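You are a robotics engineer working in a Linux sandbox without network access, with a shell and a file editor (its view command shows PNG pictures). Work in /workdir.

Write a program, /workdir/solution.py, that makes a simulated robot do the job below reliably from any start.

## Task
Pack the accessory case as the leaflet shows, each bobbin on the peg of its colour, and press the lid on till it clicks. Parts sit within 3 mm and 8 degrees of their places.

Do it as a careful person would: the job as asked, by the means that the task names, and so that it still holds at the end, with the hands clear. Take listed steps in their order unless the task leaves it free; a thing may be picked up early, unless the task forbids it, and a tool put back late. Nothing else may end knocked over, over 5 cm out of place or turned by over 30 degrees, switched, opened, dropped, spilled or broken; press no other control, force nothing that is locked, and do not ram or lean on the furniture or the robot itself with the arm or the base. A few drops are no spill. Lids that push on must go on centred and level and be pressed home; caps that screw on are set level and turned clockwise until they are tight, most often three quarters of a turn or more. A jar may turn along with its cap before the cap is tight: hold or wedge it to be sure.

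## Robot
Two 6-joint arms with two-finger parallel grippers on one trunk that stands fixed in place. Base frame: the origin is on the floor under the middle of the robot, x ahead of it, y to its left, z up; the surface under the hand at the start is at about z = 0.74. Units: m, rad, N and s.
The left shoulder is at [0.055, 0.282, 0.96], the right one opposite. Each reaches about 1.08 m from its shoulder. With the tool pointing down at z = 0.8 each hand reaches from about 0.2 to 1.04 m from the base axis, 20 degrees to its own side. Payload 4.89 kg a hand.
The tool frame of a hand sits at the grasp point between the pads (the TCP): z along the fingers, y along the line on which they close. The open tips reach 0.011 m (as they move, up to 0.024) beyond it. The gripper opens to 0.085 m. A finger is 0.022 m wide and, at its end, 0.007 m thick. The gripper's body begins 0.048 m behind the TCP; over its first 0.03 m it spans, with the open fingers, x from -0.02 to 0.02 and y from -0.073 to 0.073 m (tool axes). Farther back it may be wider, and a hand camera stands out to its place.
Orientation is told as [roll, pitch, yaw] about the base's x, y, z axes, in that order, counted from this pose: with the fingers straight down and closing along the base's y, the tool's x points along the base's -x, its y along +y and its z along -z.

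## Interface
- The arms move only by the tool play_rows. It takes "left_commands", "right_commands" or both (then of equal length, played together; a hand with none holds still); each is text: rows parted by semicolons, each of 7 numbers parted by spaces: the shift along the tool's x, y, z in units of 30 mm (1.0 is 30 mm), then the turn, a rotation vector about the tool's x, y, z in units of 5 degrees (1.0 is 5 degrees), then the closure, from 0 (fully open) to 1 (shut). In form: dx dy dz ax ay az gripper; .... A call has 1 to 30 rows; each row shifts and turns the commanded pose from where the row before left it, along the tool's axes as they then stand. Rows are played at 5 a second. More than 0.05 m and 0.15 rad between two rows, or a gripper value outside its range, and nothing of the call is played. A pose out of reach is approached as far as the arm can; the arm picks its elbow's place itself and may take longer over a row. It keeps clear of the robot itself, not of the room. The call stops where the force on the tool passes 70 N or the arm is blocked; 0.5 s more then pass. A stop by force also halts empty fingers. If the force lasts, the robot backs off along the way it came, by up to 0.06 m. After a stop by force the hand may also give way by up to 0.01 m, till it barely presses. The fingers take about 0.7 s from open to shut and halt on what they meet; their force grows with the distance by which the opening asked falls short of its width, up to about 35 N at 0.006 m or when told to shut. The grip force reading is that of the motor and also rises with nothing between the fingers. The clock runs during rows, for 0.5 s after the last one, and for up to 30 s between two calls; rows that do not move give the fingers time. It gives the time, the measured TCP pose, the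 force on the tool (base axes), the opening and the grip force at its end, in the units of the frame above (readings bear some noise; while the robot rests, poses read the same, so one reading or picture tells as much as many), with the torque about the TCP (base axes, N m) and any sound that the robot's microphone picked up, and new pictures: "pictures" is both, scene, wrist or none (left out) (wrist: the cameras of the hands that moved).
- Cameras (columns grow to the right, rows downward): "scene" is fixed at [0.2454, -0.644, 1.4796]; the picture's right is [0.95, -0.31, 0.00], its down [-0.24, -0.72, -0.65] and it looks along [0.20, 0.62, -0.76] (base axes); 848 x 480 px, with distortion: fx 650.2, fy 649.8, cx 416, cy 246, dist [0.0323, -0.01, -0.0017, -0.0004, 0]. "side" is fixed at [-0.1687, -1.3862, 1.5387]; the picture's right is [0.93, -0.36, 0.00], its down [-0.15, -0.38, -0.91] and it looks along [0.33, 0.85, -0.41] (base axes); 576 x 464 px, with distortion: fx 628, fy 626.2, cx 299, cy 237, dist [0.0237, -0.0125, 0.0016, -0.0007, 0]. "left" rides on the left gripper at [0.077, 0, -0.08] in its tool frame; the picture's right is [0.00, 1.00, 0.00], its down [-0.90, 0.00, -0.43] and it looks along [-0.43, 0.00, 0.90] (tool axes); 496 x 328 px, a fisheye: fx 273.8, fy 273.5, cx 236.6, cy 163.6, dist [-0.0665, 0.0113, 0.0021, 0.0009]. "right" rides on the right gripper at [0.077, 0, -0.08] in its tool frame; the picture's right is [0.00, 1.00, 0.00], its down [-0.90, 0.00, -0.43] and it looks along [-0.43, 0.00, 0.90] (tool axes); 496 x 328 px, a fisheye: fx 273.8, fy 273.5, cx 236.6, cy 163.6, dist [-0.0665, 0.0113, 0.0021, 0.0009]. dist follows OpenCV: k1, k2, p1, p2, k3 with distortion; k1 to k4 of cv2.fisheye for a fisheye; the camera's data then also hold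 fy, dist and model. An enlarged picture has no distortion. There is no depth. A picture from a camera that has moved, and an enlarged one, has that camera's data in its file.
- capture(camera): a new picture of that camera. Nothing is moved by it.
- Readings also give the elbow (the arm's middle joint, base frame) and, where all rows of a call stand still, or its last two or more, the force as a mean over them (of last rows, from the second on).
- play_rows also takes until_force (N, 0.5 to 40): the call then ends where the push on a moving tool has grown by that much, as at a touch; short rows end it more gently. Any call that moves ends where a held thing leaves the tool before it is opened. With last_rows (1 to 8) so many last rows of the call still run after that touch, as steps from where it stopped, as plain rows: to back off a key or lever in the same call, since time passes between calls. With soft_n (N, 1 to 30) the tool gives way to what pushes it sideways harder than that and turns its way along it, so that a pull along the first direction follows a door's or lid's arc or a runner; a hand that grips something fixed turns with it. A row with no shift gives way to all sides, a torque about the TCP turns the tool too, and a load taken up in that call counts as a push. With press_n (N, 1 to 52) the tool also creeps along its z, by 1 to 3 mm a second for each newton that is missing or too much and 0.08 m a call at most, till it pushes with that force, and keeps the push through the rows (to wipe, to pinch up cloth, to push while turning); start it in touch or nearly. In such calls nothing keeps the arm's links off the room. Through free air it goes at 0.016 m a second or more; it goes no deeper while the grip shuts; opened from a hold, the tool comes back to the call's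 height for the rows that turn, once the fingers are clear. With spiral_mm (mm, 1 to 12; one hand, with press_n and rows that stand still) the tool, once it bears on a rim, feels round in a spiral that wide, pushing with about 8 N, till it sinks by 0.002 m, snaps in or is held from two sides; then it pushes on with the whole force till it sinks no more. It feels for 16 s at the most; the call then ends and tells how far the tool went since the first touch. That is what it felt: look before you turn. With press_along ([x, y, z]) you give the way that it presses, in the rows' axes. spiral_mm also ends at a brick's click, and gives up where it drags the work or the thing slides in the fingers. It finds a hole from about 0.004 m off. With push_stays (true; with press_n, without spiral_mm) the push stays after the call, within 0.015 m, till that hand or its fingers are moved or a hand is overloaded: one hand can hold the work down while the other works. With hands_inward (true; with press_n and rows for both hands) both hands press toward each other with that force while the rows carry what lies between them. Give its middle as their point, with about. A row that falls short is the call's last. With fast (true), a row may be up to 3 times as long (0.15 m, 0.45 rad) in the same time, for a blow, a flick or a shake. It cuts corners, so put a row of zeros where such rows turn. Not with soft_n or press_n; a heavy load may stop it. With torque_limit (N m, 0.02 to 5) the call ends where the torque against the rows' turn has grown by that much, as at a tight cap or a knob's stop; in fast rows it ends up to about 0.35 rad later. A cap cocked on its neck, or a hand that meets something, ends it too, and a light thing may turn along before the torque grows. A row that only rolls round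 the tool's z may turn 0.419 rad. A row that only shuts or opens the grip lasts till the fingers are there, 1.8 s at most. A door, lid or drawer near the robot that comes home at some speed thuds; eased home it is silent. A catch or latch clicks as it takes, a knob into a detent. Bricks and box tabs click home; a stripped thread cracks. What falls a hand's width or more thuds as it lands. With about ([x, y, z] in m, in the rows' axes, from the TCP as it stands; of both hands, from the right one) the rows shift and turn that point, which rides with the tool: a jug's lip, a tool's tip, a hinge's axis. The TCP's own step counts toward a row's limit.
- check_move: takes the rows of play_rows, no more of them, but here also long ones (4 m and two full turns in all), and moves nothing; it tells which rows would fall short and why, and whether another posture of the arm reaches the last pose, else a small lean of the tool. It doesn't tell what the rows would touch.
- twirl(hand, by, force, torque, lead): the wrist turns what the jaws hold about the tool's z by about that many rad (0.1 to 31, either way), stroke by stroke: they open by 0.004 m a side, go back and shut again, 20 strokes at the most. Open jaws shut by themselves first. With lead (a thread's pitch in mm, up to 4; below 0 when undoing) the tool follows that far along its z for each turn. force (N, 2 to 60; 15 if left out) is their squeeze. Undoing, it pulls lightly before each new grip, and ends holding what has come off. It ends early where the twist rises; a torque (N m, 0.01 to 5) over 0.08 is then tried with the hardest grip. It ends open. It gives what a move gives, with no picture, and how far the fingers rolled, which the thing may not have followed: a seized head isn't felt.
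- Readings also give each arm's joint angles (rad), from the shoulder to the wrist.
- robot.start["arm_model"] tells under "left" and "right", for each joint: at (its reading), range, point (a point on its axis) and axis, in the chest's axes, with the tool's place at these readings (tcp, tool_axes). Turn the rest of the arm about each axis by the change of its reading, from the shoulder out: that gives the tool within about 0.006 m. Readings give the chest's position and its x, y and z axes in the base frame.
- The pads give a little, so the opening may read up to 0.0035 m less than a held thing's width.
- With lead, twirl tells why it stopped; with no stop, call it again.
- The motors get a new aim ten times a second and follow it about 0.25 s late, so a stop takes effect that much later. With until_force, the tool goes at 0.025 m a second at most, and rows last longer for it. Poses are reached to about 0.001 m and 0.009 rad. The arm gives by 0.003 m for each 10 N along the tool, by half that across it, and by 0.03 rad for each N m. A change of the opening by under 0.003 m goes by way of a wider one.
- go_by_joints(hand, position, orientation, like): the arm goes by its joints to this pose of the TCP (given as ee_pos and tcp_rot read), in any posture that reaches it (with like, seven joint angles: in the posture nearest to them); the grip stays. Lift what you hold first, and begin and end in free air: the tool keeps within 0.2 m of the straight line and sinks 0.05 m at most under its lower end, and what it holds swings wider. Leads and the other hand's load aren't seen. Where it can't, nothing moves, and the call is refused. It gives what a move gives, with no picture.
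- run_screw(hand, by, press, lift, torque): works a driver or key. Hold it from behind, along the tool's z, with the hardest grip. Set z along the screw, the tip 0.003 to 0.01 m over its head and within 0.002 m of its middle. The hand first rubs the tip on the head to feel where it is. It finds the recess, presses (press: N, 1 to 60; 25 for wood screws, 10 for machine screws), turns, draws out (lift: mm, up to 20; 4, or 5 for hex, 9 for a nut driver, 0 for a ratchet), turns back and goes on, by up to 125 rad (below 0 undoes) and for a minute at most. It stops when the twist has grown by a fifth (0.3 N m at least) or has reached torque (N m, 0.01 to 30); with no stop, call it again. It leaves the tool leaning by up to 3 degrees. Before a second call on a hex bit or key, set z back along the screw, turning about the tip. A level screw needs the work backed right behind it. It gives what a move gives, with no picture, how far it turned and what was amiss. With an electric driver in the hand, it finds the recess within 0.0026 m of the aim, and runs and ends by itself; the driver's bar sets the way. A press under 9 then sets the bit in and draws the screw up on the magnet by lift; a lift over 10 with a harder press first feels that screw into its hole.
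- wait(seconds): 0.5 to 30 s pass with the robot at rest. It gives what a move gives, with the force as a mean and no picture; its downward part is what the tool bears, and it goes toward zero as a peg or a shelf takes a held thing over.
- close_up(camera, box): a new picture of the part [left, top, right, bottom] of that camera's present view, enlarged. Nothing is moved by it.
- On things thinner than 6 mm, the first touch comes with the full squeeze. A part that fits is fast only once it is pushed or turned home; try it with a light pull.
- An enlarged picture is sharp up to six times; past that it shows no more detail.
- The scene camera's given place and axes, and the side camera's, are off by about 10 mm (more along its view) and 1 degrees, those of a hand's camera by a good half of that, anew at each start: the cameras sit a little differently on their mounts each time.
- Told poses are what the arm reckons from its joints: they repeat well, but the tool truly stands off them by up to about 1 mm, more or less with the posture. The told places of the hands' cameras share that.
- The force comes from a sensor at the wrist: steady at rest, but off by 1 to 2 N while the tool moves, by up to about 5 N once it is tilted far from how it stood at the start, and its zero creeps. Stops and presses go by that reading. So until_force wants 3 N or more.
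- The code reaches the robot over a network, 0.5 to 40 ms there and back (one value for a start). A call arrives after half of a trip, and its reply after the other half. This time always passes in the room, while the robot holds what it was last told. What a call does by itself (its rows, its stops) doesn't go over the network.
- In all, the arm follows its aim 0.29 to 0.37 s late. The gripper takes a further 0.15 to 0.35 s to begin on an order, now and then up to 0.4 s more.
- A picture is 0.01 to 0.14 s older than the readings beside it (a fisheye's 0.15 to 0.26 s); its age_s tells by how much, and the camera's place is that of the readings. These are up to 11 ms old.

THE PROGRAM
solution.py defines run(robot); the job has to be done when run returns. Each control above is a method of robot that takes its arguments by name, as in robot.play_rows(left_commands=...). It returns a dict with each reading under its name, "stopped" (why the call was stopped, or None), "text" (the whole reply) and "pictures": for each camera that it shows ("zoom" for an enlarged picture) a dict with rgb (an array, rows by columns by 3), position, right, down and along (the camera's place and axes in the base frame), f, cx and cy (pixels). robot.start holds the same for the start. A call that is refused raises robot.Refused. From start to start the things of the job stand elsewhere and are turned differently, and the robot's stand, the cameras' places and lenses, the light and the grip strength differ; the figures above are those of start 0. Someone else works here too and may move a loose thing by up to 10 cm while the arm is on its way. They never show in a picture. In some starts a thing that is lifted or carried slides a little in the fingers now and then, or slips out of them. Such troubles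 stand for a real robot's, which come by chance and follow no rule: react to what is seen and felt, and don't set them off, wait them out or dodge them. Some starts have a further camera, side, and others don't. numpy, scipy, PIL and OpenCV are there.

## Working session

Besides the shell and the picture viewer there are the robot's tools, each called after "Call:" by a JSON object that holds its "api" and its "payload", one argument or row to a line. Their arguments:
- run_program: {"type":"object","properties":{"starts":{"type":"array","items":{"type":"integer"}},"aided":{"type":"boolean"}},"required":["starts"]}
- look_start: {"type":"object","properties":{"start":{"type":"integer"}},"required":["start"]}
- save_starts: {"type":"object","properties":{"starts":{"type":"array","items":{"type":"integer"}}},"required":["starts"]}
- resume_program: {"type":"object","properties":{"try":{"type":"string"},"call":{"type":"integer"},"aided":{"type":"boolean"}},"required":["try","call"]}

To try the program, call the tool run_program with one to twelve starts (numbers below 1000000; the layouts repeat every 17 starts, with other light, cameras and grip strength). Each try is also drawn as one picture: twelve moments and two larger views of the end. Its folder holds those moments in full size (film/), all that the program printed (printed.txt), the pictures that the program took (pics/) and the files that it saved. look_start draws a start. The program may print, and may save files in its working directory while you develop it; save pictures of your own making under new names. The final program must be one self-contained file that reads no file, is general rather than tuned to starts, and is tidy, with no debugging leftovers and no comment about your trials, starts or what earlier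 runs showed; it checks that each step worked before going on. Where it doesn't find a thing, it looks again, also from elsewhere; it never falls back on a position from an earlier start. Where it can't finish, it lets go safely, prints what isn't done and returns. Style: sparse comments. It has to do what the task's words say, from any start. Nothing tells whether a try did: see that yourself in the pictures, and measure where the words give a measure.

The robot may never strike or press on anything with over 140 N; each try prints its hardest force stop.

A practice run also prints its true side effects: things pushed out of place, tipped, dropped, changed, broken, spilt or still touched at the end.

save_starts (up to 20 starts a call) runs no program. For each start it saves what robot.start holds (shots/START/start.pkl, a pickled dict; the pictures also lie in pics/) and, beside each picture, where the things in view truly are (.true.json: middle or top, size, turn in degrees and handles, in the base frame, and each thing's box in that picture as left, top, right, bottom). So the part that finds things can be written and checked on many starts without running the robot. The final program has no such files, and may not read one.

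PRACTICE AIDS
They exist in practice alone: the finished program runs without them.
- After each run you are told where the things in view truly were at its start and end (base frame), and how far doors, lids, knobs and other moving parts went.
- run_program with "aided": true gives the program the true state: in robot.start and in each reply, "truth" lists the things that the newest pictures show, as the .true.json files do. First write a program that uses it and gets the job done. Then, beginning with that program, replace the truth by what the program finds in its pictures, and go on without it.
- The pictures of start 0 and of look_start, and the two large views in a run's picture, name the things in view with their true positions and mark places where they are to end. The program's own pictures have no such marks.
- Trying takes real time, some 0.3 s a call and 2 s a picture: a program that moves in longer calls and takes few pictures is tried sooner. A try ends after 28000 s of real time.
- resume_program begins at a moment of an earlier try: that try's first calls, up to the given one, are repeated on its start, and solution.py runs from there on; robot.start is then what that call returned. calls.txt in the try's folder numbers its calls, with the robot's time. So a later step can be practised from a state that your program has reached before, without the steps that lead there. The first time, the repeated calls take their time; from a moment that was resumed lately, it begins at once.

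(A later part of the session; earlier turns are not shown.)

```bash
cd /workdir; ls runs | tail -14; cat src/d_room.py
```

```text
010_start44
010_start49
011_start35
011_start38
011_start39
011_start41
011_start42
011_start43
011_start45
011_start46
011_start47
011_start48
011_start50
011_start66
# ---------------------------------------------------------------- what stands where

class Room:
    """Height maps, 1 mm a cell: of the bare ground, and of all that a hand must keep off."""

    CORNER, CELLS = np.array([-0.75, -0.85]), (1400, 1750)

    def __init__(self):
        self.bare = np.full(self.CELLS, TABLE * MM, 'f4')
        self.draw(self.bare, BENCH, HERE)
        self.fixtures = self.bare.copy()
        for shape in (FITTINGS, WALL):
            self.draw(self.fixtures, shape, HERE)
        self.leaflet, self.things, self.widened = [], [], {}
        self.heights = np.full_like(self.bare, (TABLE + PAGE[:, 2].max()) * MM)
        self.move_case(HERE)

    def move_case(self, T):
        """Stands the case on the board at T, with all that is in it."""
        for thing in self.things:
            if thing.at is not None and self.is_over_case(thing.at):
                thing.at = flattened(T) @ inv(self.case) @ thing.at
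        self.case, self.ground = flattened(T), self.bare.copy()
        self.draw(self.ground, TRAY, self.case)
        for outline in POCKETS:
            cells = np.stack(self.cells(carry(self.case, outline * MM))[::-1], 1).astype('i4')
            cv2.fillPoly(self.ground, [cells], -6 * MM)
            cv2.polylines(self.ground, [cells], True, -6 * MM, 2)

    def is_over_case(self, T):
        return (np.abs((inv(self.case) @ T)[:2, 3]) < TRAY.corners.max(0)[:2]).all()

    def cells(self, points):
        index = np.rint((points[..., :2] - self.CORNER) / MM).astype(int)
        return tuple(np.clip(index[..., k], 0, self.CELLS[k] - 1) for k in (0, 1))

    def draw(self, heights, shape, T, grown=0.0):
        for (corners, _), planes in zip(shape.solids, shape.planes):
            (i0, i1), (j0, j1) = ((max(k.min() - 8, 0), k.max() + 8)
                                  for k in self.cells(carry(T, corners * MM)))
            window = heights[i0:i1, j0:j1]
            x, y = self.CORNER[:, None, None] + (np.indices(window.shape).T + (i0, j0)).T * MM
            top, bottom = np.full(window.shape, 9.0), np.full(window.shape, -9.0)
            for a, b, c, d in planes @ inv(T):
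                z = (grown - a * x - b * y - d) / (c if abs(c) > 1e-6 else 1e-6)
                if c > -1e-6:
                    top = np.minimum(top, z)
                else:
                    bottom = np.maximum(bottom, z)
            np.maximum(window, np.where(bottom <= top, top, -9), out=window)

    def others(self, part):
        return [thing for thing in self.things if thing is not part and thing.at is not None]

    def refresh(self, without=None):
        self.heights, self.widened = self.fixtures.copy(), {}
        for shape in (TRAY, PEGS):
            self.draw(self.heights, shape, self.case)
        for thing in self.others(without):
            self.draw(self.heights, thing.body, thing.at, 0 if thing.is_sharp else 3 * MM)

    def room_under(self, points, margin):
        """The least height of the points over all that is within margin (mm) of them."""
        if margin not in self.widened:
            self.widened[margin] = cv2.dilate(self.heights, np.ones((2 * margin + 1,) * 2, 'u1'))
        return (points[..., 2] - self.widened[margin][self.cells(points)]).min(-1)

    def gap(self, part, T):
        """How far the part would float over the ground."""
        points = carry(T, part.body.skin)
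        return np.partition(points[:, 2] - self.ground[self.cells(points)], 3)[3]

    def rested(self, part, T):
        """The pose in which the part would come to rest from T, without sliding."""
        centre, R = part.body.centroid, T[:3, :3]
        points, at = part.hull - centre, carry(T, centre)
        for size in np.array([5, 5, 5, 2.5, 2.5, 1.2, 0.6, 0.3]) * DEG:
            turns = Rotation.from_rotvec(np.vstack([np.zeros(3), ring(size, 0, n=12)])).as_matrix() @ R
            placed = points @ turns.transpose(0, 2, 1) + at
            lifts = (self.ground[self.cells(placed)] - placed[..., 2]).max(1)
            best = (lifts + 0.001 * size * (np.arange(13) > 0)).argmin()
            R, at = turns[best], at + Z * lifts[best]
        return pose(at - R @ centre, R)

    def blockers(self, without=None):
        return self.leaflet + [(thing.shape, thing.at) for thing in self.others(without)]

    def screens(self, part):
        """All that may hide the part."""
        return [*self.blockers(part), (INSERT, self.case), (FITTINGS, HERE)]

    def free_spots(self):
        """Open places on the board, the roomiest first."""
        free = np.abs(self.heights - BOARD * MM) < 0.1 * MM
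        space = cv2.distanceTransform(free.astype('u1'), cv2.DIST_L2, 3)
        for _ in range(3):
            i, j = np.unravel_index(space.argmax(), space.shape)
            if space[i, j] > 25:
                yield self.CORNER + np.array([i, j]) * MM
            cv2.circle(space, (int(j), int(i)), 90, 0, -1)


def spread(tools, points):
    return points @ tools[:, :3, :3].transpose(0, 2, 1) + tools[:, None, :3, 3]


# ---------------------------------------------------------------- finding things

GOOD, FAIR, FAINT = 0.7, 0.45, 0.3


def find_case(view, others=()):
    """Finds the pattern of the case's pockets in the view and fits the case to it."""
    cell, half = 3 * MM, 110
    middle = view.on_level(view.size / 2, 0)
    x, y = (np.indices((2 * half + 1,) * 2) - half) * cell
    picture = read(view.smooth.min(2), view.project(middle + np.dstack([x, y, 0 * x])))
    best = (0.0, None)
    for turn in np.arange(120) * 3 * DEG:
        pattern = np.full((91, 91), 0.6, 'f4')
        for outline, shade in [(TRAY.solids[0][0], 0.2), (TRAY.solids[1][0], 1),
                               *((outline, 0.2) for outline in POCKETS)]:
            corners = (carry(spin(Z, turn), outline * MM)[:, 1::-1] / cell + 45) * 16
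            cv2.fillConvexPoly(pattern, cv2.convexHull(corners.astype('i4')), shade, shift=4)
        scores = cv2.matchTemplate(picture, cv2.blur(pattern, (2, 2), anchor=(0, 0)), cv2.TM_CCOEFF_NORMED)
        _, score, _, (j, i) = cv2.minMaxLoc(scores)
        if score > best[0]:
            best = score, pose(middle + (i + 45 - half, j + 45 - half, 0) * np.full(3, cell), Z * turn)
    return Fit([view], CASE, best[1], (6, 6, 4, 3, 2, 1, 1, 0.5), others, belief(best[1], 0.03, 0.1), 500)


def white_balance(view, case):
    """Gains that make the board round the case, and the insert, grey."""
    border = np.vstack([block(np.arange(-60, 61, 10), (-118, -105, 105, 118), (-5,)),
                        block((-85, -68, 20, 68, 85), np.arange(-100, 101, 10), (-5,))])
    samples = read(view.rgb, view.project(carry(case, border * MM))[None])[0] + 1.0
    samples = samples[samples.max(1) <= max(245, np.median(samples.max(1)))]
    return 1 / np.median(samples / samples.mean(1, keepdims=True), axis=0)


def ring_colours(views):
    colours = ('yellow', 'blue', 'red')
    fits = {(colour, y): sum(read(view.mask(colour), view.project(ring(11.5, 0, RING_X, y) * MM)[None]).mean()
                             for view in views) for colour in colours for y in RING_YS}
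    order = max(itertools.permutations(RING_YS), key=lambda ys: sum(map(fits.get, zip(colours, ys))))
    return dict(zip(colours, order))


def find_leaflet(views):
    """The leaflet's pose, from the step from white paper to what is around it; None if unseen."""
    up = unit(PAGE[3] - PAGE[0])
    sides = [(y * Y, -up) for y in np.linspace(-190, 190, 14)]
    sides += [(s * 210 * Y + h * up, s * Y) for s in (1, -1) for h in np.linspace(15, 150, 7)]
    inner, outer = (np.array([p + k * 9 * out for p, out in sides]) * MM for k in (-1, 1))
    places = block(np.arange(90, 400, 7), np.arange(-400, 400, 10), (TABLE,)) * MM
    papers = [cv2.dilate(view.smooth.min(2), np.ones((3, 3), 'u1')) for view in views]
    best = (0.0, None)
    for turn in np.arange(-45, 46, 2.5) * DEG:
        score = 0
        for view, paper in zip(views, papers):
            a, b = (places[:, None] + carry(spin(Z, turn), points) for points in (inner, outer))
            step = read(paper, view.project(a)) / (read(paper, view.project(b)) + 0.01)
            score = score + (ramp(step, 1.1, 1.6) * view.within(b)).mean(1) / len(views)
        if score.max() > best[0]:
            best = score.max(), pose(places[score.argmax()], Z * turn)
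    if best[0] < 0.4:
        return None
    return Fit(views, LEAFLET, best[1], (8, 5, 3), prior=belief(best[1], (0.01, 0.01, 1e-4), (1e-3, 1e-3, 0.03))).T


def likely_places(view, part, room):
    """Points where the view shows something of the part's colour, each with its plainness."""
    points, pixels, shown = view.plan
    cue = read(view.mask(part.colour), pixels)
    board = cv2.dilate(room.ground[room.cells(points)], np.ones((3, 3))) > (TABLE + 1) * MM
    if part.colour == 'white' and (board & shown).any():
        paleness = read(view.smooth.min(2), pixels) * 200 + 5
        usual = np.where(board & shown, paleness, np.median(paleness[board & shown]))
        cue[board] *= ramp(paleness / cv2.medianBlur(usual.clip(0, 255).astype('u1'), 41), 1.05, 1.3)[board]
    corners = cv2.cornerMinEigenVal(read(view.tones.sum(2), pixels), 11)
    table = cv2.erode((((read(view.mask('wood'), pixels) > 0.9) | board) & shown).astype('u1'), np.ones((5, 5)))
    for outline in sorted(cv2.findContours(table, cv2.RETR_EXTERNAL, cv2.CHAIN_APPROX_SIMPLE)[0],
                          key=cv2.contourArea)[-1:]:
        cv2.fillConvexPoly(table, cv2.convexHull(outline), 1)
    cue = cv2.GaussianBlur(cue * shown * np.maximum(table, 0.1).astype('f4'), (0, 0), 0.17 * part.shape.radius / MM)
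    cue *= 0.1 + ramp(np.sqrt(corners.clip(0)), 0.01, 0.04)
    peaks = (cue == cv2.dilate(cue, np.ones((7, 7)))) & (cue > 0.03)
    points, strengths = view.on_level(pixels[peaks], BOARD * MM + part.height), cue[peaks]
    for shape, place in [(INSERT, room.case), *((thing.body, thing.at) for thing in room.others(part))]:
        behind = carry(inv(place), points + 0.1 * (points - view.eye))
        strengths[shape.hides(behind, carry(inv(place), view.eye))] *= 0.25
    return list(zip(strengths, points))


def guesses(view, part, point, room, count):
    """The poses near a point whose templates suit the view best."""
    reach = int(part.shape.radius / MM) + 3
    slack = reach * 2 // 3
    patch = view.patch(point, reach + slack)
    gx, gy = (cv2.Sobel(patch.tones, -1, *order, scale=0.25) for order in ((1, 0), (0, 1)))
    way = (gx + 1j * gy) ** 2
    strength = ramp(np.sqrt(np.abs(way).sum(2)), 0.02, 0.12)
    way = np.angle(way.sum(2)) / 2
    cues = [cv2.dilate((strength * np.sin(way - k * np.pi / 8) ** 6).astype('f4'), np.ones((2, 2), 'u1'))
            for k in range(8)]
    cues += [patch.mask(colour) if colour in part.shape.colours else cues[0] for colour in CUES]
    windows = np.lib.stride_tricks.sliding_window_view(np.array(cues), (2 * slack + 1,) * 2, (1, 2))
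    ranked = []
    for R, channels, columns, rows, weights in part.templates:
        scores = np.tensordot(weights.astype('f4'), windows[channels, rows + reach, columns + reach], 1)
        ranked.append((scores.max(), patch.camera[:3, :3] @ R, np.unravel_index(scores.argmax(), scores.shape)))
    ranked.sort(key=lambda entry: -entry[0])
    ranked = [(score - 0.08 * norm(part.righting(pose(turn=R))), R, at) for score, R, at in ranked[:150]]
    chosen = []
    for _, R, (row, column) in sorted(ranked, key=lambda entry: -entry[0]):
        T = pose(point, R)
        for _ in range(3):
            T[:3, 3] = patch.on_level(np.array([column, row]) + reach, T[2, 3] - room.gap(part, T))
        if all(np.greater(part.apart(T, other), (6 * MM, 28 * DEG)).any() for other in chosen):
            chosen.append(T)
        if len(chosen) == count:
            break
    return chosen


Sighting = namedtuple('Sighting', 'merit T')


def best_of(sightings):
    return max(sightings, key=lambda sighting: sighting.merit, default=Sighting(0.0, None))


def judge(fit, part, room):
    """The fit's score, less for a pose that is hidden, unsteady, upside down or inside another thing."""
    skin = carry(fit.T, part.shape.skin[::9])
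    shown = max(view.shows(skin, room.blockers(part)).mean() for view in fit.views)
    shift, turn = part.apart(room.rested(part, fit.T), fit.T)
    doubt = 0.15 * ramp(turn, 2 * DEG, 15 * DEG) + 0.15 * ramp(shift, MM, 8 * MM) + 0.4 * ramp(shift, 0.01, 0.04)
    doubt += 0.15 * (max((fit.T @ F)[2, 2] for F in part.flips) < -0.5)
    doubt += 0.3 * ramp(turn, 5 * DEG, 15 * DEG) * ramp(norm(part.righting(fit.T)), 35 * DEG, 55 * DEG)
    inside = max(((thing.shape.distance(carry(inv(thing.at), skin)) < 0).mean() for thing in room.others(part)),
                 default=0)
    return Sighting(fit.score * ramp(shown, 0.2, 0.7) * ramp(inside, 0.5, 0.1) * (1 - doubt), fit.T)


def settle(views, part, T, room):
    """Fits the part near T, both freely and held to a rest on the ground."""
    others, eye = room.screens(part), views[0].eye
    T = Fit(views[:1], part.shape, T, (3, 2, 2), others, belief(T, (0.02, 0.02, 0.006), 0.3)).T
    free = Fit(views, part.shape, T, (3, 2, 1, 1, 0.5), others, belief(T, 0.02, 0.3))
    for reaches in ((2, 2), (1, 1, 0.5)):
        rest = room.rested(part, T)
        rest[:3, 3] = eye + (T[:3, 3] - eye) * (rest[2, 3] - eye[2]) / (T[2, 3] - eye[2])
        held = Fit(views, part.shape, rest, reaches, others, belief(rest, (0.02, 0.02, MM), (DEG, DEG, 0.3)))
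        T = held.T
    return best_of(judge(fit, part, room) for fit in (held, free))


def sight(views, part, room, places=10):
    """The best sighting of the part in any of the views, first tried where it is thought to be."""
    leads = sorted((lead for view in views for lead in likely_places(view, part, room)), key=lambda lead: -lead[0])
    points, tried = [point for _, point in leads], []
    known = best = best_of([])
    if part.at is not None:
        points, known = [part.at[:3, 3], *points], settle(views[::-1], part, part.at, room)
    for point in points if known.merit < GOOD else ():
        if all(norm(point - other) > part.shape.radius for other in tried):
            tried.append(point)
            near = [view for view in views if view.shows(point[None] + 0.01 * Z)[0]]
            near.sort(key=lambda view: np.abs(view.project(point) / view.size - 0.5).max())
            for T in guesses(near[0], part, point, room, 7) if near else ():
                best = best_of([best, settle(near[:3], part, T, room)])
        if len(tried) >= places or best.merit > GOOD:
            break
    return best if best.merit > known.merit + 0.04 else known


def sight_held(view, part, held):
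    """Fits a part between the pads, where it may have slid or swung. The view is in tool axes."""
    def fit(T, shift, turn, reaches):
        return Fit([view], part.shape, T, reaches, most=300,
                   prior=belief(T, (shift, 0.4 * MM, shift), (0.04, turn, 0.04)))

    def credit(fit):
        return fit.score - 0.2 * part.apart(fit.T, held)[1]

    firm = fit(held, 0.7 * MM, 0.04, (2, 1.5, 1, 1, 0.5, 0.5))
    loose = fit(held, 5 * MM, 0.3, (4, 3, 2, 1.5, 1, 1, 0.5, 0.5))
    if max(firm.score, loose.score) < GOOD:
        pinch = pose((0, 0, 0.018))
        starts = [pose((x * MM, 0, z * MM)) @ pinch @ spin(Y, turn * DEG) @ inv(pinch) @ held
                  for x, z, turn in itertools.product((-6, 0, 6), (-3, 3, 9), (-35, -15, 0, 15, 35))]
        loose = max(loose, *(fit(T, 5 * MM, 0.3, (4, 3, 2, 1, 1, 0.5)) for T in starts), key=credit)
    shift, turn = part.apart(loose.T, firm.T)
    slid = (shift > 1.8 * MM or turn > 4 * DEG) and credit(loose) > credit(firm) + 0.02
    return loose if slid else firm


def sight_case(view, room, others):
    """The pose in which a close view shows the case, near where it last was; None if it is gone."""
    def fit(T, reaches, most):
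        return Fit([view], CASE, T, reaches, others,
                   belief(flattened(T), (3 * MM, 3 * MM, 0.2 * MM), (0.001, 0.001, 0.02)), most)

    starts = [room.case, *(pose(step) @ room.case for step in ring(3.5 * MM, 0, n=6))]
    rough = max((fit(T, (2.5, 2, 1), 400) for T in starts), key=lambda f: f.score)
    fine = fit(rough.T, (1, 0.5, 0.5), 900)
    return fine.T if fine.score > 0.35 else None
```

```bash
cd /workdir; cat src/c_things.py src/f_plan.py
```

```text
# ---------------------------------------------------------------- the things of the job

TABLE, BOARD = -28, -15
RING_X, RING_YS = -6, (12, 48, 84)
POST_X, POST_YS = -130, (-20, 40, 100)
POCKETS = [ring(22.7, -1.2, 44, 72, n=24),
           pocket(44, (-94.7, 3), (-71.2, 10.6), (-21.4, 10.6)),
           pocket(-6, (-87.7, 8.6), (-28.4, 8.6)),
           pocket(-48, (-9.7, 10.6), (57.6, 10.6)),
           pocket(-48, (-100.7, 4.7), (-74, 6.7), (-23.4, 6.7))]
CASE = Shape(marks=[*((outline, True) for outline in POCKETS),
                    *((ring(r, 0, RING_X, y), r > 10) for y in RING_YS for r in (9, 13.95))],
             step=2.5)
TRAY = Shape((block((-75, 75), (-110, 110), (BOARD, -6)), None),
             (block((-71.8, 71.8), (-106.8, 106.8), (-6, 0)), None), step=20)
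INSERT = Shape(TRAY.solids[1], step=20)
PEGS = Shape(*((lathe((2.75, 0), (2.75, 9), x=RING_X, y=y, n=8), None) for y in RING_YS),
             (lathe((2.75, 0), (2.75, 12), x=44, y=16, n=8), None),
             (lathe((7.2, 0), (6.2, 10), (4.5, 12.8), x=-48, y=84, n=12), None), step=20)
BENCH = Shape((block((-195, 105), (-310, 310), (TABLE, BOARD)), None),
              *((lathe((7, BOARD), (7, -7), x=POST_X, y=y, n=12), None) for y in POST_YS),
              *((block((46, 74), (y - 5, y + 5), (BOARD, -11)), None) for y in (232, 268)), step=50)
FITTINGS = Shape(*((lathe((2.5, -7), (2.5, 0), x=POST_X, y=y, n=8), None) for y in POST_YS),
                 *((block((x - 2.5, x + 2.5), (y - 5, y + 5), (BOARD, -7)), None)
                   for x in (48.8, 71.2) for y in (232, 268)), step=20)
PAGE = np.array([(0, 210, 0), (0, -210, 0), (145, -210, 265), (145, 210, 265)], float)
LEAFLET = Shape((np.vstack([PAGE, PAGE[:2] + 190 * X]), None), step=8)
WALL = Shape((block((-750, 650), (725, 890), (TABLE, 1500)), None), step=500)
STAND = Shape((block((-100, 175), (-550, 550), (700, 805)), None), step=200)

HERE = np.eye(4)
PAD_PLACES = list(itertools.product((0, -6, 6), (3, 4.5, 6, 9))) + [(0, 1.3)]


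def fingertip(width):
    """How far the tips reach beyond the TCP, in mm."""
    return np.sqrt(57.15 ** 2 - (width / 2 - 5.7) ** 2) - 32.85


@cache
def pads(width, step=1.5):
    tip, arc = fingertip(width), np.linspace(0, 90, 4) * DEG
    profile = [*zip(7 + 4 * np.cos(arc), tip - 4 + 4 * np.sin(arc)), (11, tip - 37.5)]
    pad = np.array([(s * x, width / 2 + y, z) for x, z in profile for y in (0, 6.5) for s in (1, -1)])
    return Shape((pad, 'black'), (pad * [1, -1, 1], 'black'), step=step)


@cache
def fingers(width):
    y, tip = width / 2, fingertip(width)
    back = np.vstack([block((-7, 7), (y + 6, y + 10), (tip - 42, tip - 5)),
                      block((-7, 7), (y + 6, y + 14), (tip - 42, tip - 9))])
    return Shape(*pads(width).solids, (back, None), (back * [1, -1, 1], None), step=6)


@cache
def palm(width):
    y, tip = width / 2, fingertip(width)
    link = np.vstack([block((-18, 18), (y + 1, y + 29), (tip - 50, tip - 42)),
                      block((-20, 20), (y / 2, 73), (-95, -50))])
    return Shape((link, None), (link * [1, -1, 1], None),
                 (block((-20, 20), (-45, 45), (-95, -48)), None),
                 (lathe((38, -150), (38, -85), n=10), None),
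                 (block((-56, -32), (-17, 17), (-120, -78)), None), step=22)


CAMERA_BOX = Shape((block((55, 97), (-19, 19), (-120, -78)), None), step=14)


@cache
def hand_points(width, spare):
    """Points on the fingers, shut to the width and opened by spare, and on the rest of the hand."""
    wide = min(width + spare, 85)
    tips = [fingers(w) for w in {width, wide}]
    outline = np.vstack([*(shape.corners for shape in tips), *(thinned(shape.skin, 6 * MM) for shape in tips)])
    return outline, thinned(np.vstack([palm(wide).corners, palm(wide).skin, CAMERA_BOX.skin]), 12 * MM)


class Part:
    """A loose thing: its model, its seat in the case and the ways it can be held and can lie.

    holds are (point, closing axis, width in mm); rests are its own axes that can point up;
    entry is the height over the seat at which it first meets the case.
    """

    def __init__(self, name, shape, colour, seat, entry, holds, rests, flip=None, is_round=True,
                 body=None):
        self.name, self.shape, self.colour, self.seat = name, shape, colour, seat
        self.entry, self.holds, self.is_round = entry * MM, holds, is_round
        self.body = body or shape
        self.flips = [HERE] if flip is None else [HERE, spin(flip, np.pi)]
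        self.rests = [F[:3, :3] @ up for up in rests for F in self.flips]
        self.hull = thinned(self.body.skin, max(1.5 * MM, self.body.radius / 40))
        self.height = max(5 * MM, -self.body.corners[:, 2].min() * (body is not None))
        self.at, self.is_sharp = None, False

    def twins(self, T):
        """Poses that look the same as T."""
        if not self.is_round:
            return np.array([T @ F for F in self.flips])
        count = 24
        if abs(T[2, 2]) < 0.999:
            T = T @ spin(Z, np.arctan2(T[2, 1], T[2, 0]))
            count = 24 if abs(T[2, 2]) > 0.8 else 2
        return np.array([T @ F @ spin(Z, 2 * np.pi * k / count)
                         for F in self.flips for k in range(count)])

    def nearest(self, goal, T):
        """The twin of the goal that is the least turn away from T."""
        options = [goal @ F for F in self.flips]
        if self.is_round:
            options = [pose(G[:3, 3], (swing(T[:3, 2], G[:3, 2]) @ T)[:3, :3]) for G in options]
        return min(options, key=lambda G: norm(difference(G, T)[3:]))

    def apart(self, A, B):
        """Shift and turn between two poses, whichever twins they are."""
        step = difference(self.nearest(A, B), B)
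        return norm(step[:3]), norm(step[3:])

    def righting(self, T):
        """The turn that brings T to the nearest way of lying."""
        up = T[2, :3]
        rests = [np.r_[norm(r[:2]) * unit(up[:2] + 1e-9), r[2]] for r in self.rests]
        rest = max(rests if self.is_round else self.rests, key=lambda r: r @ up)
        return rotvec(swing(T[:3, :3] @ rest, Z))

    @cached_property
    def grasps(self):
        """Tool poses in the part's frame, their widths (mm) and how poor each hold is."""
        found = []
        for (point, closing, width), side, turn, (across, depth) in itertools.product(
                self.holds, (1, -1), np.arange(24) * 15 * DEG, PAD_PLACES):
            z = spin(closing, turn)[:3, :3] @ np.roll(closing, 1)
            R = np.c_[np.cross(side * closing, z), side * closing, z]
            tool = pose((np.array(point) - R @ (across, 0, fingertip(width) - depth)) * MM, R)
            points = carry(tool, np.vstack([fingers(width + 3).skin, palm(width + 3).skin]))
            points = points[norm(points - self.body.middle, axis=1) < self.body.radius + MM]
            if self.body.distance(points).min(initial=1) > 0.6 * MM:
                found.append((tool, width, 1.5 / depth + 2 * (depth < 2) + 0.03 * abs(across) + 0.005 * width))
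        return tuple(map(np.array, zip(*found)))

    @cached_property
    def templates(self):
        """For each way it may face a camera: the turn, and pixels with their cues and weights."""
        shape, found = self.shape, []
        blank = View(dict(rgb=np.zeros((201, 201, 3)), f=300, cx=100, cy=100), HERE, 1)
        count = int(2 * np.pi * shape.radius / (4.5 * MM))
        for polar in (np.arange(9) + 0.5) * 20 * DEG:
            around = 1 if self.is_round else round(16 * np.sin(polar))
            for k in range(around):
                toward = (spin(Z, 2 * np.pi * k / around) @ spin(Y, polar))[:3, 2]
                if (self.flips[-1][:3, :3] @ toward - toward) @ (0.01, 0.1, 1) > 1e-6:
                    continue
                T = pose(0.3 * Z) @ swing(toward, -Z)
                edges, _ = visible_edges(blank, shape, T, (), 80)
                spots = visible_spots(blank, shape, T, (), 40)
                cues = np.array([8 + CUES.index(shape.colours[int(i)]) for i in spots[:, 6]])
                spots, cues = spots[cues > 8], cues[cues > 8]
                share = np.bincount(cues)[cues] ** -0.5
                weights = np.r_[np.full(len(edges), 0.6 / len(edges)), 0.4 * share / max(share.sum(), 1)]
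                for turn in np.arange(count) * 2 * np.pi / count:
                    U = spin(Z, turn) @ T
                    pixels = blank.project(carry(U, np.vstack([edges[:, :3], spots[:, :3]]))) - 100
                    along = edges[:, 3:6] @ U[:2, :3].T
                    bins = np.round(np.arctan2(along[:, 1], along[:, 0]) * 8 / np.pi).astype(int) % 8
                    found.append((U[:3, :3], np.r_[bins, cues], *pixels.round().astype(int).T, weights))
        return found


CUES = [None, 'white', 'black', *HUES]


def at_mm(*place, turn=(0, 0, 0)):
    return pose(np.array(place) * MM, turn)


def bobbin(colour, y):
    shape = Shape((lathe((10.25, -5.8), (10.25, -4.75)), colour),
                  (lathe((9.65, -4.75), (9.65, 4.75)), colour),
                  (lathe((10.25, 4.75), (10.25, 5.8)), colour),
                  (lathe((3.58, 5.8), (3.58, 5.82), n=16), None),
                  (lathe((3.58, -5.8), (3.58, -5.82), n=16), None))
    return Part(f'{colour} bobbin', shape, colour, at_mm(RING_X, y, 5.85), 9,
                [((0, 0, 0.5), Y, 20), ((0, 0, 0), Z, 12)], [Z, X], flip=X)


def packing_list(ring_ys):
    """The parts in the leaflet's order; ring_ys tells where the ring of each colour is."""
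    dropper = Shape((lathe((10.03, -35.5), (10.03, -27.7)), 'yellow'),
                    (lathe((10.03, -27.7), (10.03, 0.4)), None),
                    (lathe((10.03, 0.4), (10.03, 9.5), (6, 14.5)), 'yellow'),
                    (lathe((6, 14.5), (6, 20.3), (2, 35.5)), 'red'))
    stopper = Shape((lathe((15.2, -8.5), (16, -7.7), (16, -5.3), (15.2, -4.5)), 'white'),
                    (lathe((6.93, -4.5), (6.93, 7.7), (6.25, 8.5)), 'white'),
                    (lathe((3.05, 8.5), (3.05, 8.52), n=16), 'black'),
                    (lathe((3.05, -8.5), (3.05, -8.52), n=16), 'black'))
    tape = Shape((lathe((20.5, -8.5), (22, -7), (22, 7), (20.5, 8.5), n=40), 'purple'),
                 (lathe((17.05, 8.5), (17.05, 8.6)), 'white'), step=2)
    tube = Shape((lathe((7.2, -29), (8, -28.2), (8, 28.2), (7.2, 29)), 'green'))
    brush = Shape((block((-38, 11.8), (-6, 6), (-7.45, 7.45), 2.5), 'orange'),
                  (block((11.8, 20.7), (-4.4, 4.4), (-5, 5)), None),
                  (block((20.7, 38), (-3.6, 3.6), (-5, 5)), 'black'))
    ticks = [(pocket(x, (y - 2, 0.45), (y + 2, 0.45), z=-0.85), True)
             for x in (-26, -21, -16, -11, 11, 16, 21, 26) for y in (-7, 7)]
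    slide = Shape((block((-33.1, 33.1), (-10.05, 10.05), (-8.3, -0.85)), 'white'),
                  (block((-5.8, 5.8), (-9.3, 9.3), (-0.85, 8.3)), None),
                  (block((-22, 22), (-3.85, 3.85), (-0.85, -0.83)), None),
                  (block((-22, 22), (-3.85, 3.85), (-8.32, -8.3)), None), marks=ticks, grain=0.5)
    thimble = Shape((lathe((9.4, -9.75), (9.4, -7.85)), 'orange'),
                    (lathe((8.6, -7.85), (7.4, 7.05), (5, 9.75)), 'orange'))
    quarter = 90 * DEG
    return [
        Part('oil dropper', dropper, 'yellow', at_mm(44, -57.8, 4, turn=X * quarter), 6,
             [((0, 0, -12), Y, 20), ((0, 0, -3), Y, 20), ((0, 0, 0), Z, 71)], [Z, X]),
        Part('spool stopper', stopper, 'white', at_mm(44, 16, 8.5), 12,
             [((0, 0, 3), Y, 14), ((0, 0, -6.5), Y, 32), ((0, 0, 0), Z, 17)], [Z, -Z, unit(np.array([0.82, 0, -0.57]))]),
        Part('tape measure', tape, 'purple', at_mm(44, 72, 2.5), 6,
             [((0, 0, 3), Y, 44), ((0, 0, -3), Y, 44), ((0, 0, 0), Z, 17)], [Z, X, -Z]),
        *(bobbin(colour, ring_ys[colour]) for colour in ('yellow', 'blue', 'red')),
        Part('needle tube', tube, 'green', at_mm(-6, -58, 2, turn=X * quarter), 6,
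             [((0, 0, 0), Y, 16), ((0, 0, 0), Z, 58)], [X, Z], flip=X),
        Part('cleaning brush', brush, 'orange', at_mm(-48, -62, 1.5, turn=-Z * quarter), 6,
             [((-8, 0, 3.5), Y, 12), ((-24, 0, 3.5), Y, 12), ((-8, 3, 0), Z, 15), ((-24, 3, 0), Z, 15),
              ((0, 0, 0), X, 76), ((0, 1, 3.5), X, 76)],
             [Z, Y], flip=X, is_round=False),
        Part('buttonhole slide', slide, 'white', at_mm(-48, 24, 2.3, turn=Z * quarter), 6,
             [((0, 0, 4.5), Y, 19), ((0, 0, -3), X, 66), ((0, 0, 0), Z, 17)],
             [Z, Y, -Z], flip=Z, is_round=False),
        Part('copper thimble', thimble, 'orange', at_mm(-48, 84, 9.75), 13,
             [((0, 0, 0), Y, 17), ((0, 0, 0), Z, 20)], [Z, unit(np.array([1, 0, -0.12])), -Z])]


def case_lid():
    handle = (block((-27.9, 27.9), (-6.9, 6.9), (-7, 7), 2.9), 'teal')
    body = Shape(handle, (block((-110, 110), (-75, 75), (-42, -7)), None), step=4)
    return Part('case lid', Shape(handle), 'teal', at_mm(0, 0, 35.4, turn=Z * 90 * DEG), 6,
                [((0, 0, 0.5), Y, 14)], [Z], flip=Z, is_round=False, body=body)


# ---------------------------------------------------------------- choosing how to hold and carry

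SPARE = 7
HOVER, LEAST_ROOM, MOST_DROP = 0.032, 0.7 * MM, 3 * MM
Move = namedtuple('Move', 'arm lying grasp width opening stage')


def tightness(room, tools, width, placing, spare=SPARE):
    """A cost for how little room the hand has in each pose; infinite where it doesn't fit."""
    tips, body = hand_points(width, spare)
    costs = np.full(len(tools), np.inf)
    for rows in np.array_split(np.arange(len(tools)), len(tools) // 1000 + 1):
        points = spread(tools[rows], tips)
        lack = LEAST_ROOM - room.room_under(points, 1)
        fits = lack < (MOST_DROP if placing else 0)
        rows, points, lack = rows[fits], points[fits], lack[fits]
        drop = np.maximum(lack, 0)
        near, wide = (room.room_under(points, margin) + drop for margin in (3, 10))
        above = room.room_under(spread(tools[rows], body), 10)
        cost = (200 * drop + (0.1 if placing else 0.6) * ramp(lack, -2 * MM, 0) + 0.8 * ramp(near, 0, -3 * MM)
                + 0.25 * ramp(wide, 0, -3 * MM) + 0.4 * ramp(above, 12 * MM, 4 * MM))
        costs[rows] = np.where(above > 4 * MM, cost, np.inf)
    return costs


def pose_costs(room, arms, tools, widths, placing):
    """For each arm and tool pose, how poor that pose is for picking or for placing."""
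    tilt = np.arccos(np.clip(-tools[:, 2, 2], -1, 1))
    costs = np.full((len(arms), len(tools)), np.inf)
    rows = np.flatnonzero(tilt < 68 * DEG)
    for cost, arm in zip(costs, arms):
        cost[rows] = arm.effort(tools[rows]) + arm.effort(backed(tools[rows])) + arm.shunned(tools[rows])
    for width in np.unique(widths):
        rows = np.isfinite(costs).any(0) & (widths == width)
        costs[:, rows] += tightness(room, tools[rows], int(width), placing)
    if placing:
        eyes = (tools @ MOUNT)[:, :3, 3] - tools[:, :3, 3]
        costs += 0.15 * (unit(tools[:, :2, 3]) * eyes[:, :2]).sum(1) / 0.077 + 0.15
    return costs + (1.5 if placing else 0.6) * tilt ** 2


def grasp_costs(room, arms, part, T, placing):
    """Costs by arm, grasp and twin of the part's pose."""
    grasps, widths, _ = part.grasps
    tools = part.twins(T)[None] @ grasps[:, None]
    costs = pose_costs(room, arms, tools.reshape(-1, 4, 4), widths.repeat(tools.shape[1]), placing)
    return costs.reshape(len(arms), *tools.shape[:2])


def stages(room, part):
    """Poses in which the part can be put down on the board to be taken anew."""
    found = []
    for spot, up in itertools.product(room.free_spots(), part.rests):
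        for turn in np.arange(1 if part.is_round and abs(up[2]) > 0.99 else 8) * 45 * DEG:
            T = pose((*spot, 0), Z * turn) @ swing(up, Z)
            T = raised(T, BOARD * MM - carry(T, part.body.corners)[:, 2].min())
            if (room.room_under(carry(T, part.body.skin), 4) > -MM
                    and all(np.greater(part.apart(T, other), (0.01, 0.1)).any() for other in found)):
                found.append(T)
    return found


def approach_is_free(room, tool, width, placing, spare=SPARE):
    tools = np.array([backed(tool, by) for by in np.arange(0, STAND_OFF, 0.006)])
    return np.isfinite(tightness(room, tools, width, placing, spare)).all()


def moves(room, arms, part, penalties):
    """Next moves for the part, the best first: to its seat, or to a stage on the way there."""
    grasps, widths, poor = part.grasps
    picks = grasp_costs(room, arms, part, part.at, False) + np.array(penalties)[:, None, None]
    seats = grasp_costs(room, arms, part, room.case @ part.seat, True).min(2) + poor
    targets, totals = [None], [picks + seats[..., None]]
    if totals[0].min() > 3.5:
        targets += stages(room, part)
        tables = [grasp_costs(room, arms, part, T, False).min(2) for T in targets[1:]]
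        direct = [(table + seats).min() + 2 for table in tables]
        for table, onward in zip(tables, direct):
            onward = min(onward, *((table + other + poor).min() + 2 + rest for other, rest in zip(tables, direct)))
            totals.append(picks + (table + poor + onward)[..., None])
    totals, twins = np.array(totals), part.twins(part.at)
    for index in np.argsort(totals, axis=None)[:300]:
        target, arm, grasp, twin = np.unravel_index(index, totals.shape)
        tool, width = twins[twin] @ grasps[grasp], int(widths[grasp])
        if (np.isfinite(totals.flat[index]) and np.isfinite(arms[arm].shunned(tool[None])[0])
                and approach_is_free(room, tool, width, False)):
            spare = next((s for s in (14, 10) if approach_is_free(room, tool, width, False, s + 4)), SPARE)
            yield Move(arms[arm], twins[twin], grasps[grasp], width, min(width + spare, OPEN), targets[target])


def placings(room, arm, target):
    """Tool poses that bring the arm's load to the target, with their costs, the best first."""
    (part, held), width = arm.load, arm.held_width
    tools = part.twins(target) @ inv(held)
    costs = pose_costs(room, [arm], tools, np.full(len(tools), width), True)[0]
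    costs += [0.05 * norm(difference(tool, arm.aim)[3:]) for tool in tools]
    return [(costs[k], tools[k]) for k in np.argsort(costs)
            if np.isfinite(costs[k]) and approach_is_free(room, tools[k], width, True)]
```

```bash
cd /workdir; cat src/a_geometry.py src/b_vision.py
```

```text
"""Packs the sewing accessory case in the leaflet's order and presses its lid on.

Every thing has a small model of convex solids that is fitted to enlarged pictures from the
hand cameras. Poses are 4 x 4 matrices in the frame of the case as first seen, whose z = 0 is the
top of its insert. Models and finger openings are written in mm, all else is in m.
"""
import contextlib
import itertools
from collections import namedtuple
from functools import cache, cached_property

import cv2
import numpy as np
from scipy.optimize import least_squares
from scipy.spatial import ConvexHull
from scipy.spatial.transform import Rotation

MM = 0.001
DEG = np.pi / 180
X, Y, Z = np.eye(3)
norm, inv = np.linalg.norm, np.linalg.inv


class Setback(Exception):
    """A step did not work and may be tried again."""


# ---------------------------------------------------------------- poses and shapes

def pose(at=(0, 0, 0), turn=(0, 0, 0)):
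    T = np.eye(4)
    T[:3, :3] = turn if np.ndim(turn) == 2 else Rotation.from_rotvec(turn).as_matrix()
    T[:3, 3] = at
    return T


def spin(axis, by):
    return pose(turn=axis * by)


def carry(T, points):
    return points @ T[:3, :3].T + T[:3, 3]


def rotvec(R):
    return Rotation.from_matrix(R[:3, :3]).as_rotvec()


def unit(v):
    return v / np.maximum(norm(v, axis=-1, keepdims=True), 1e-12)


def difference(A, B):
    """Shift and turn that take pose B to pose A."""
    return np.r_[A[:3, 3] - B[:3, 3], rotvec(A[:3, :3] @ B[:3, :3].T)]


def is_near(A, B, shift, turn):
    step = difference(A, B)
    return norm(step[:3]) < shift and norm(step[3:]) < turn


def nudged(T, step):
    return pose(T[:3, 3] + step[:3], Rotation.from_rotvec(step[3:]).as_matrix() @ T[:3, :3])


def swing(a, b):
    """The smallest turn from direction a to direction b."""
    axis = np.cross(a, b)
    square = np.cross(a, X if abs(a[0]) < 0.9 else Y)
    return spin(unit(axis if norm(axis) > 1e-9 else square), np.arctan2(norm(axis), a @ b))


def angle(a, b):
    return np.arccos(np.clip(a @ b, -1, 1))


def raised(T, height):
    return pose(Z * height) @ T


def flattened(T):
    return pose((*T[:2, 3], 0), Z * np.arctan2(T[1, 0], T[0, 0]))


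def thinned(points, cell):
    return points[np.unique(np.floor(points / cell), axis=0, return_index=True)[1]]


def ring(radius, z, x=0, y=0, n=32):
    a = np.arange(n) * 2 * np.pi / n
    return np.c_[x + radius * np.cos(a), y + radius * np.sin(a), np.full(n, z)]


def lathe(*profile, x=0, y=0, n=32):
    return np.vstack([ring(r, z, x, y, n) for r, z in profile])


def block(xs, ys, zs, rounding=0):
    corners = np.array(list(itertools.product(xs, ys, zs)), float)
    if not rounding:
        return corners
    outward = np.sign(corners - corners.mean(0)) * rounding
    ways = unit(np.array([way for way in itertools.product((0, 1, 2), repeat=3) if 2 in way], float))
    return np.vstack([corners + outward * (way - 1) for way in ways])


def pocket(x, *widths, z=-1.2):
    """Outline along y, from (y, half width) in rising y; counter-clockwise like a ring."""
    return np.array([(x + w, y, z) for y, w in widths] + [(x - w, y, z) for y, w in widths[::-1]])


class Shape:
    """Convex solids (corners, colour) and flat marks (outline, dark inside or not), in mm.

    The marks can be made out where a pixel is narrower than grain.
    """

    def __init__(self, *solids, marks=(), grain=np.inf, step=1.5):
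        self.solids, self.grain, self.planes, edges, spots = solids, grain * MM, [], [], []
        self.colours = [colour for _, colour in solids]
        rng = np.random.default_rng(0)
        for index, (corners, _) in enumerate(solids):
            hull = ConvexHull(corners)
            normals = hull.equations[:, :3]
            self.planes.append(np.unique(hull.equations.round(6), axis=0) * [1, 1, 1, MM])
            for i, (face, others) in enumerate(zip(hull.simplices, hull.neighbors)):
                for k, j in enumerate(others):
                    if j > i and normals[i] @ normals[j] < 0.9999:
                        edges += self.sample(*corners[np.delete(face, k)], normals[i], normals[j],
                                             index, 0, step)
                a, b, c = corners[face]
                count = int(norm(np.cross(b - a, c - a)) / 2 / (1.6 * step) ** 2 + rng.random())
                spots += [[*p * MM, *normals[i], index]
                          for p in rng.dirichlet([1.5] * 3, count) @ corners[face]]
        for outline, dark_inside in marks:
            for a, b in zip(outline, np.roll(outline, -1, 0)):
                if norm(b - a) > 1:
                    edges += self.sample(a, b, Z, Z, -1, 1 if dark_inside else -1, step)
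        self.edges, self.spots = np.array(edges), np.array(spots).reshape(-1, 7)
        self.corners = np.vstack([s[0] for s in solids] + [m[0] for m in marks]) * MM
        self.middle = (self.corners.min(0) + self.corners.max(0)) / 2
        self.radius = norm(self.corners - self.middle, axis=1).max()
        self.skin = np.vstack([self.edges[:, :3], self.spots[:, :3]])

    @cached_property
    def centroid(self):
        solids = [corners * MM for corners, _ in self.solids]
        return np.average([s.mean(0) for s in solids], 0, [ConvexHull(s).volume for s in solids])

    @staticmethod
    def sample(a, b, n1, n2, solid, sense, step):
        count = max(1, round(norm(b - a) / step))
        return [[*(a + (b - a) * (i + 0.5) / count) * MM, *unit(b - a), *n1, *n2, solid, sense]
                for i in range(count)]

    def hides(self, points, eye):
        hidden = np.zeros(len(points), bool)
        near = norm(np.cross(unit(points - eye), self.middle - eye), axis=1) < self.radius
        for planes in self.planes if near.any() else ():
            here = points[near] @ planes[:, :3].T + planes[:, 3]
            there = planes[:, :3] @ eye + planes[:, 3]
            cut = here / (here - there + 1e-15)
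            enter = np.where(here > 0, np.where(there > 0, 2, cut), 0).max(1)
            leave = np.where((here <= 0) & (there > 0), cut, 1).min(1)
            hidden[near] |= enter < leave
        return hidden

    def distance(self, points):
        """A lower bound of each point's distance from the solids, below 0 inside."""
        return np.min([(points @ p[:, :3].T + p[:, 3]).max(1) for p in self.planes], axis=0)


# ---------------------------------------------------------------- pictures and model fitting

# Hue from, hue to, least saturation, after white balance.
HUES = {'red': (345, 373, 0.22), 'orange': (14, 28, 0.36), 'wood': (27, 39, 0.2),
        'yellow': (38.5, 66, 0.28), 'green': (105, 158, 0.25), 'teal': (163, 200, 0.2),
        'blue': (205, 240, 0.22), 'purple': (248, 325, 0.18)}


def ramp(value, low, high):
    return np.clip((value - low) / (high - low), 0, 1)


class View:
    """An enlarged picture with the place of its camera."""

    def __init__(self, picture, camera, balance, blockers=()):
        self.picture, self.rgb, self.camera, self.blockers = picture, picture['rgb'], camera, blockers
        self.f, self.centre = picture['f'], np.array([picture['cx'], picture['cy']])
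        self.size = np.array(self.rgb.shape[1::-1])
        self.eye, self.balance, self.masks = camera[:3, 3], balance, {}

    @cached_property
    def smooth(self):
        return cv2.GaussianBlur((self.rgb * self.balance / 255).astype('f4'), (0, 0), 0.8)

    @cached_property
    def hsv(self):
        return cv2.cvtColor(self.smooth, cv2.COLOR_RGB2HSV)

    @cached_property
    def tones(self):
        """Brightness and two colour differences, damped in bright areas."""
        mix = np.array([[0.4, 0.4, 0.4], [0.9, -0.9, 0], [0.45, 0.45, -0.9]], 'f4')
        return np.log(self.smooth + 0.25) @ mix.T

    def moved(self, change):
        """The same picture as if taken from elsewhere."""
        return View(self.picture, change @ self.camera, self.balance,
                    [(shape, change @ place) for shape, place in self.blockers])

    def mask(self, colour):
        """How well each pixel fits the colour, from 0 to 1."""
        if colour not in self.masks:
            hue, saturation, value = np.moveaxis(self.hsv, 2, 0)
            if colour in HUES:
                low, high, least = HUES[colour]
                off = np.abs((hue - (low + high) / 2 + 180) % 360 - 180) - (high - low) / 2
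                fit = (ramp(off, 2, -2) * ramp(saturation, least - 0.07, least + 0.07)
                       * ramp(value, 0.06, 0.12))
            elif colour == 'white':
                fit = ramp(saturation, 0.3, 0.2) * ramp(value, 0.15, 0.3)
            else:
                fit = ramp(value / np.percentile(value, 70), 0.8, 0.55)
            self.masks[colour] = fit.astype('f4')
        return self.masks[colour]

    def project(self, points):
        local = (points - self.eye) @ self.camera[:3, :3]
        return self.centre + self.f * local[..., :2] / np.maximum(local[..., 2:], 1e-4)

    def on_level(self, pixels, z):
        rays = np.insert((pixels - self.centre) / self.f, 2, 1, axis=-1) @ self.camera[:3, :3].T
        return self.eye + rays * (z - self.eye[2]) / np.minimum(rays[..., 2:], -1e-3)

    def pixel_size(self, point):
        return max((point - self.eye) @ self.camera[:3, 2], 0.01) / self.f

    def within(self, points, margin=3):
        pixels = self.project(points)
        return ((pixels > margin) & (pixels < self.size - 1 - margin)).all(-1)

    def shows(self, points, others=()):
        seen = self.within(points)
        for other, place in [*self.blockers, *others]:
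            if seen.any():
                back = inv(place)
                seen[seen] = ~other.hides(carry(back, points[seen]), carry(back, self.eye))
        return seen

    def sees(self, shape, T, points, others):
        """Which of the shape's own points are in plain view."""
        return self.shows(carry(T, points), others) & ~shape.hides(points, carry(inv(T), self.eye))

    @cached_property
    def plan(self):
        """A grid on the level of the board, 2 mm a cell: its points, pixels and what is in view."""
        x, y = (np.indices((261, 261)) - 130) * 2 * MM
        points = self.on_level(self.size / 2, BOARD * MM) + np.dstack([x, y, 0 * x])
        beyond = (points + 0.1 * (points - self.eye)).reshape(-1, 3)
        return points, self.project(points), self.shows(beyond).reshape(x.shape)

    def patch(self, point, half):
        """The picture turned to face a point, where a pixel is then 1 mm wide."""
        ray, size = point - self.eye, 2 * half + 1
        camera = pose(self.eye, (swing(self.camera[:3, 2], unit(ray)) @ self.camera)[:3, :3])
        steps = ((np.arange(3 * size) - 1) / 3 - half) * MM
        grid = np.dstack([*np.meshgrid(steps, steps), np.full((3 * size, 3 * size), norm(ray))])
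        rgb = cv2.resize(read(self.rgb, self.project(carry(camera, grid))), (size, size),
                         interpolation=cv2.INTER_AREA)
        return View(dict(rgb=rgb, f=norm(ray) / MM, cx=half, cy=half), camera, self.balance)


def read(image, pixels):
    pixels = pixels.astype('f4')
    return cv2.remap(image, pixels[..., 0], pixels[..., 1], cv2.INTER_LINEAR,
                     borderMode=cv2.BORDER_REPLICATE)


def visible_edges(view, shape, T, others, most):
    """Outline, crease and mark samples in view, and which of them are outline."""
    edges = shape.edges
    toward = unit(carry(inv(T), view.eye) - edges[:, :3])
    facing1, facing2 = (toward * edges[:, 6:9]).sum(1), (toward * edges[:, 9:12]).sum(1)
    outline = facing1 * facing2 < 0
    sharp = (edges[:, 6:9] * edges[:, 9:12]).sum(1) < 0.8
    sharp |= (edges[:, 13] != 0) & (view.pixel_size(T[:3, 3]) < shape.grain)
    chosen = np.flatnonzero(outline | (sharp & (np.minimum(facing1, facing2) > 0.1)))
    chosen = chosen[view.within(carry(T, edges[chosen, :3]))]
    chosen = chosen[np.linspace(0, len(chosen) - 1, min(len(chosen), most)).astype(int)]
    edges, outline = edges[chosen], outline[chosen]
    lifted = edges[:, :3] + 0.03 * MM * unit(edges[:, 6:9] + edges[:, 9:12])
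    seen = view.sees(shape, T, lifted, others)
    return edges[seen], outline[seen]


def visible_spots(view, shape, T, others, most):
    toward = unit(carry(inv(T), view.eye) - shape.spots[:, :3])
    spots = shape.spots[(toward * shape.spots[:, 3:6]).sum(1) > 0.3]
    spots = spots[::max(1, len(spots) // most)]
    return spots[view.sees(shape, T, spots[:, :3] + 0.03 * MM * spots[:, 3:6], others)]


def match_edges(view, shape, T, edges, outline, reach):
    """Seeks each edge sample across its line: offsets (m), strengths and 3D search directions."""
    points = carry(T, edges[:, :3])
    tangent = edges[:, 3:6] @ T[:3, :3].T
    outward = np.where(edges[:, 13:] != 0, np.cross(edges[:, 3:6], Z) * edges[:, 13:],
                       edges[:, 6:9] + edges[:, 9:12]) @ T[:3, :3].T
    across = unit(np.cross(tangent, points - view.eye))
    across *= np.where((across * outward).sum(1) < 0, -1, 1)[:, None]
    pixels = view.project(points)
    along = unit(view.project(points + 0.1 * MM * tangent) - pixels)
    normal = along[:, ::-1] * [1, -1]
    rate = ((view.project(points + 0.1 * MM * across) - pixels) * normal).sum(1) / (0.1 * MM)
    normal *= np.sign(rate)[:, None]
    span = max(reach / view.pixel_size(points.mean(0)), 2.5)
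    stride = max(1, span / 20)
    steps = np.arange(-int(span / stride) - 2, int(span / stride) + 3) * stride
    line = pixels[:, None] + steps[:, None] * normal[:, None]
    rise = sum(read(view.tones, line + k * along[:, None]) for k in (-1.5, 0, 1.5)) / 3
    rise = rise[:, 2:] - rise[:, :-2]
    sideways = read(view.tones, line + along[:, None]) - read(view.tones, line - along[:, None])
    strength = np.maximum(norm(rise, axis=2) - 0.7 * norm(sideways[:, 1:-1], axis=2), 0)
    strength[(edges[:, 13:] != 0) & (rise[..., 0] < 0)] = 0
    merit = np.sqrt(strength) * np.exp(-0.5 * (steps[1:-1] / span) ** 2)
    for index, colour in enumerate(shape.colours):
        rows = outline & (edges[:, 12] == index)
        if colour and rows.any():
            mask, gap = view.mask(colour), (1.5 + stride) * normal[rows, None]
            inside, outside = (read(mask, line[rows, 1:-1] + k * gap) for k in (-1, 1))
            merit[rows] *= 0.3 + inside * (1 - 0.7 * outside)
    peak = (strength[:, 1:-1] >= strength[:, 2:]) & (strength[:, 1:-1] >= strength[:, :-2])
    best = (merit[:, 1:-1] * peak).argmax(1)
    rows = np.arange(len(best))
    a, b, c = (strength[rows, best + k] for k in range(3))
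    offset = steps[best + 2] + stride * np.clip(0.5 * (a - c) / np.minimum(a - 2 * b + c, -1e-6), -1, 1)
    return offset / np.abs(rate), b * peak[rows, best], across, points


def belief(T, shift, turn):
    """A prior for Fit: a pose, and how far it may be off along and about each axis."""
    return T, np.diag(np.r_[np.broadcast_to(shift, 3), np.broadcast_to(turn, 3)] ** -2.0)


class Fit:
    """A shape's pose, refined on the edges in the views. Each view may be off by a little."""

    def __init__(self, views, shape, T, reaches, others=(), prior=None, most=200):
        self.views, self.shape, self.others, self.T = views, shape, others, T
        self.shifts = np.zeros((len(views), 3))
        self.information = np.zeros((6, 6))
        for reach in reaches:
            self.improve(reach * MM, prior, most)

    def as_seen(self):
        return [(view, pose(shift) @ self.T) for view, shift in zip(self.views, self.shifts)]

    def improve(self, reach, prior, most):
        size, found = 6 + self.shifts.size, []
        for i, (view, T) in enumerate(self.as_seen()):
            edges, outline = visible_edges(view, self.shape, T, self.others, most)
            if len(edges) >= 4:
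                offset, strength, across, points = match_edges(view, self.shape, T, edges, outline, reach)
                J = np.zeros((len(edges), size))
                J[:, :6] = np.c_[across, np.cross(points - T[:3, 3], across)]
                J[:, 6 + 3 * i:9 + 3 * i] = across
                scale = max(0.15 * reach, 0.6 * view.pixel_size(points.mean(0)))
                found.append((J, offset, ramp(strength, 0.015, 0.08), np.full(len(edges), scale)))
        if not found:
            return
        J, offset, weight, scale = map(np.concatenate, zip(*found))
        play = 0.5 * MM if len(self.views) > 1 else 0.001 * MM
        hold = np.diag([0.01 ** -2] * 3 + [0.3 ** -2] * 3 + [play ** -2] * self.shifts.size)
        pull = np.r_[np.zeros(6), -self.shifts.ravel() / play ** 2]
        if prior is not None:
            hold[:6, :6] += prior[1]
            pull[:6] = prior[1] @ difference(prior[0], self.T)
        step = np.zeros(size)
        for widen in (4, 2, 1, 1):
            trust = weight / (1 + ((offset - J @ step) / (widen * scale)) ** 2) / (3 * scale) ** 2
            information = (J.T * trust) @ J
            step = np.linalg.solve(information + hold, (J.T * trust) @ offset + pull)
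        self.T, self.information = nudged(self.T, step[:6]), information[:6, :6]
        self.shifts += step[6:].reshape(-1, 3)

    @cached_property
    def edge_score(self):
        """From 0 to 1: how well the views bear out the shape's edges."""
        hits = []
        for view, T in self.as_seen():
            edges, outline = visible_edges(view, self.shape, T, self.others, 300)
            if len(edges) >= 12:
                near = max(0.3 * MM, 0.9 * view.pixel_size(carry(T, self.shape.middle)))
                offset, strength, _, _ = match_edges(view, self.shape, T, edges, outline, 2 * near)
                hits.extend(ramp(strength, 0.015, 0.05) * ramp(np.abs(offset), 1.6 * near, 0.6 * near))
        return float(np.mean(hits)) if hits else 0.0

    @cached_property
    def score(self):
        """The edge score, less by how badly the views show the shape's colours."""
        shades = {}
        for view, T in self.as_seen() if any(self.shape.colours) else ():
            spots = visible_spots(view, self.shape, T, self.others, 200)
            for index, colour in enumerate(self.shape.colours):
                pixels = view.project(carry(T, spots[spots[:, 6] == index, :3]))
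                if colour and len(pixels):
                    shades.setdefault(colour, []).extend(read(view.mask(colour), pixels[None])[0])
        means = [np.mean(values) for values in shades.values() if len(values) > 5]
        return self.edge_score * float(np.sqrt(min(means, default=1)))
```

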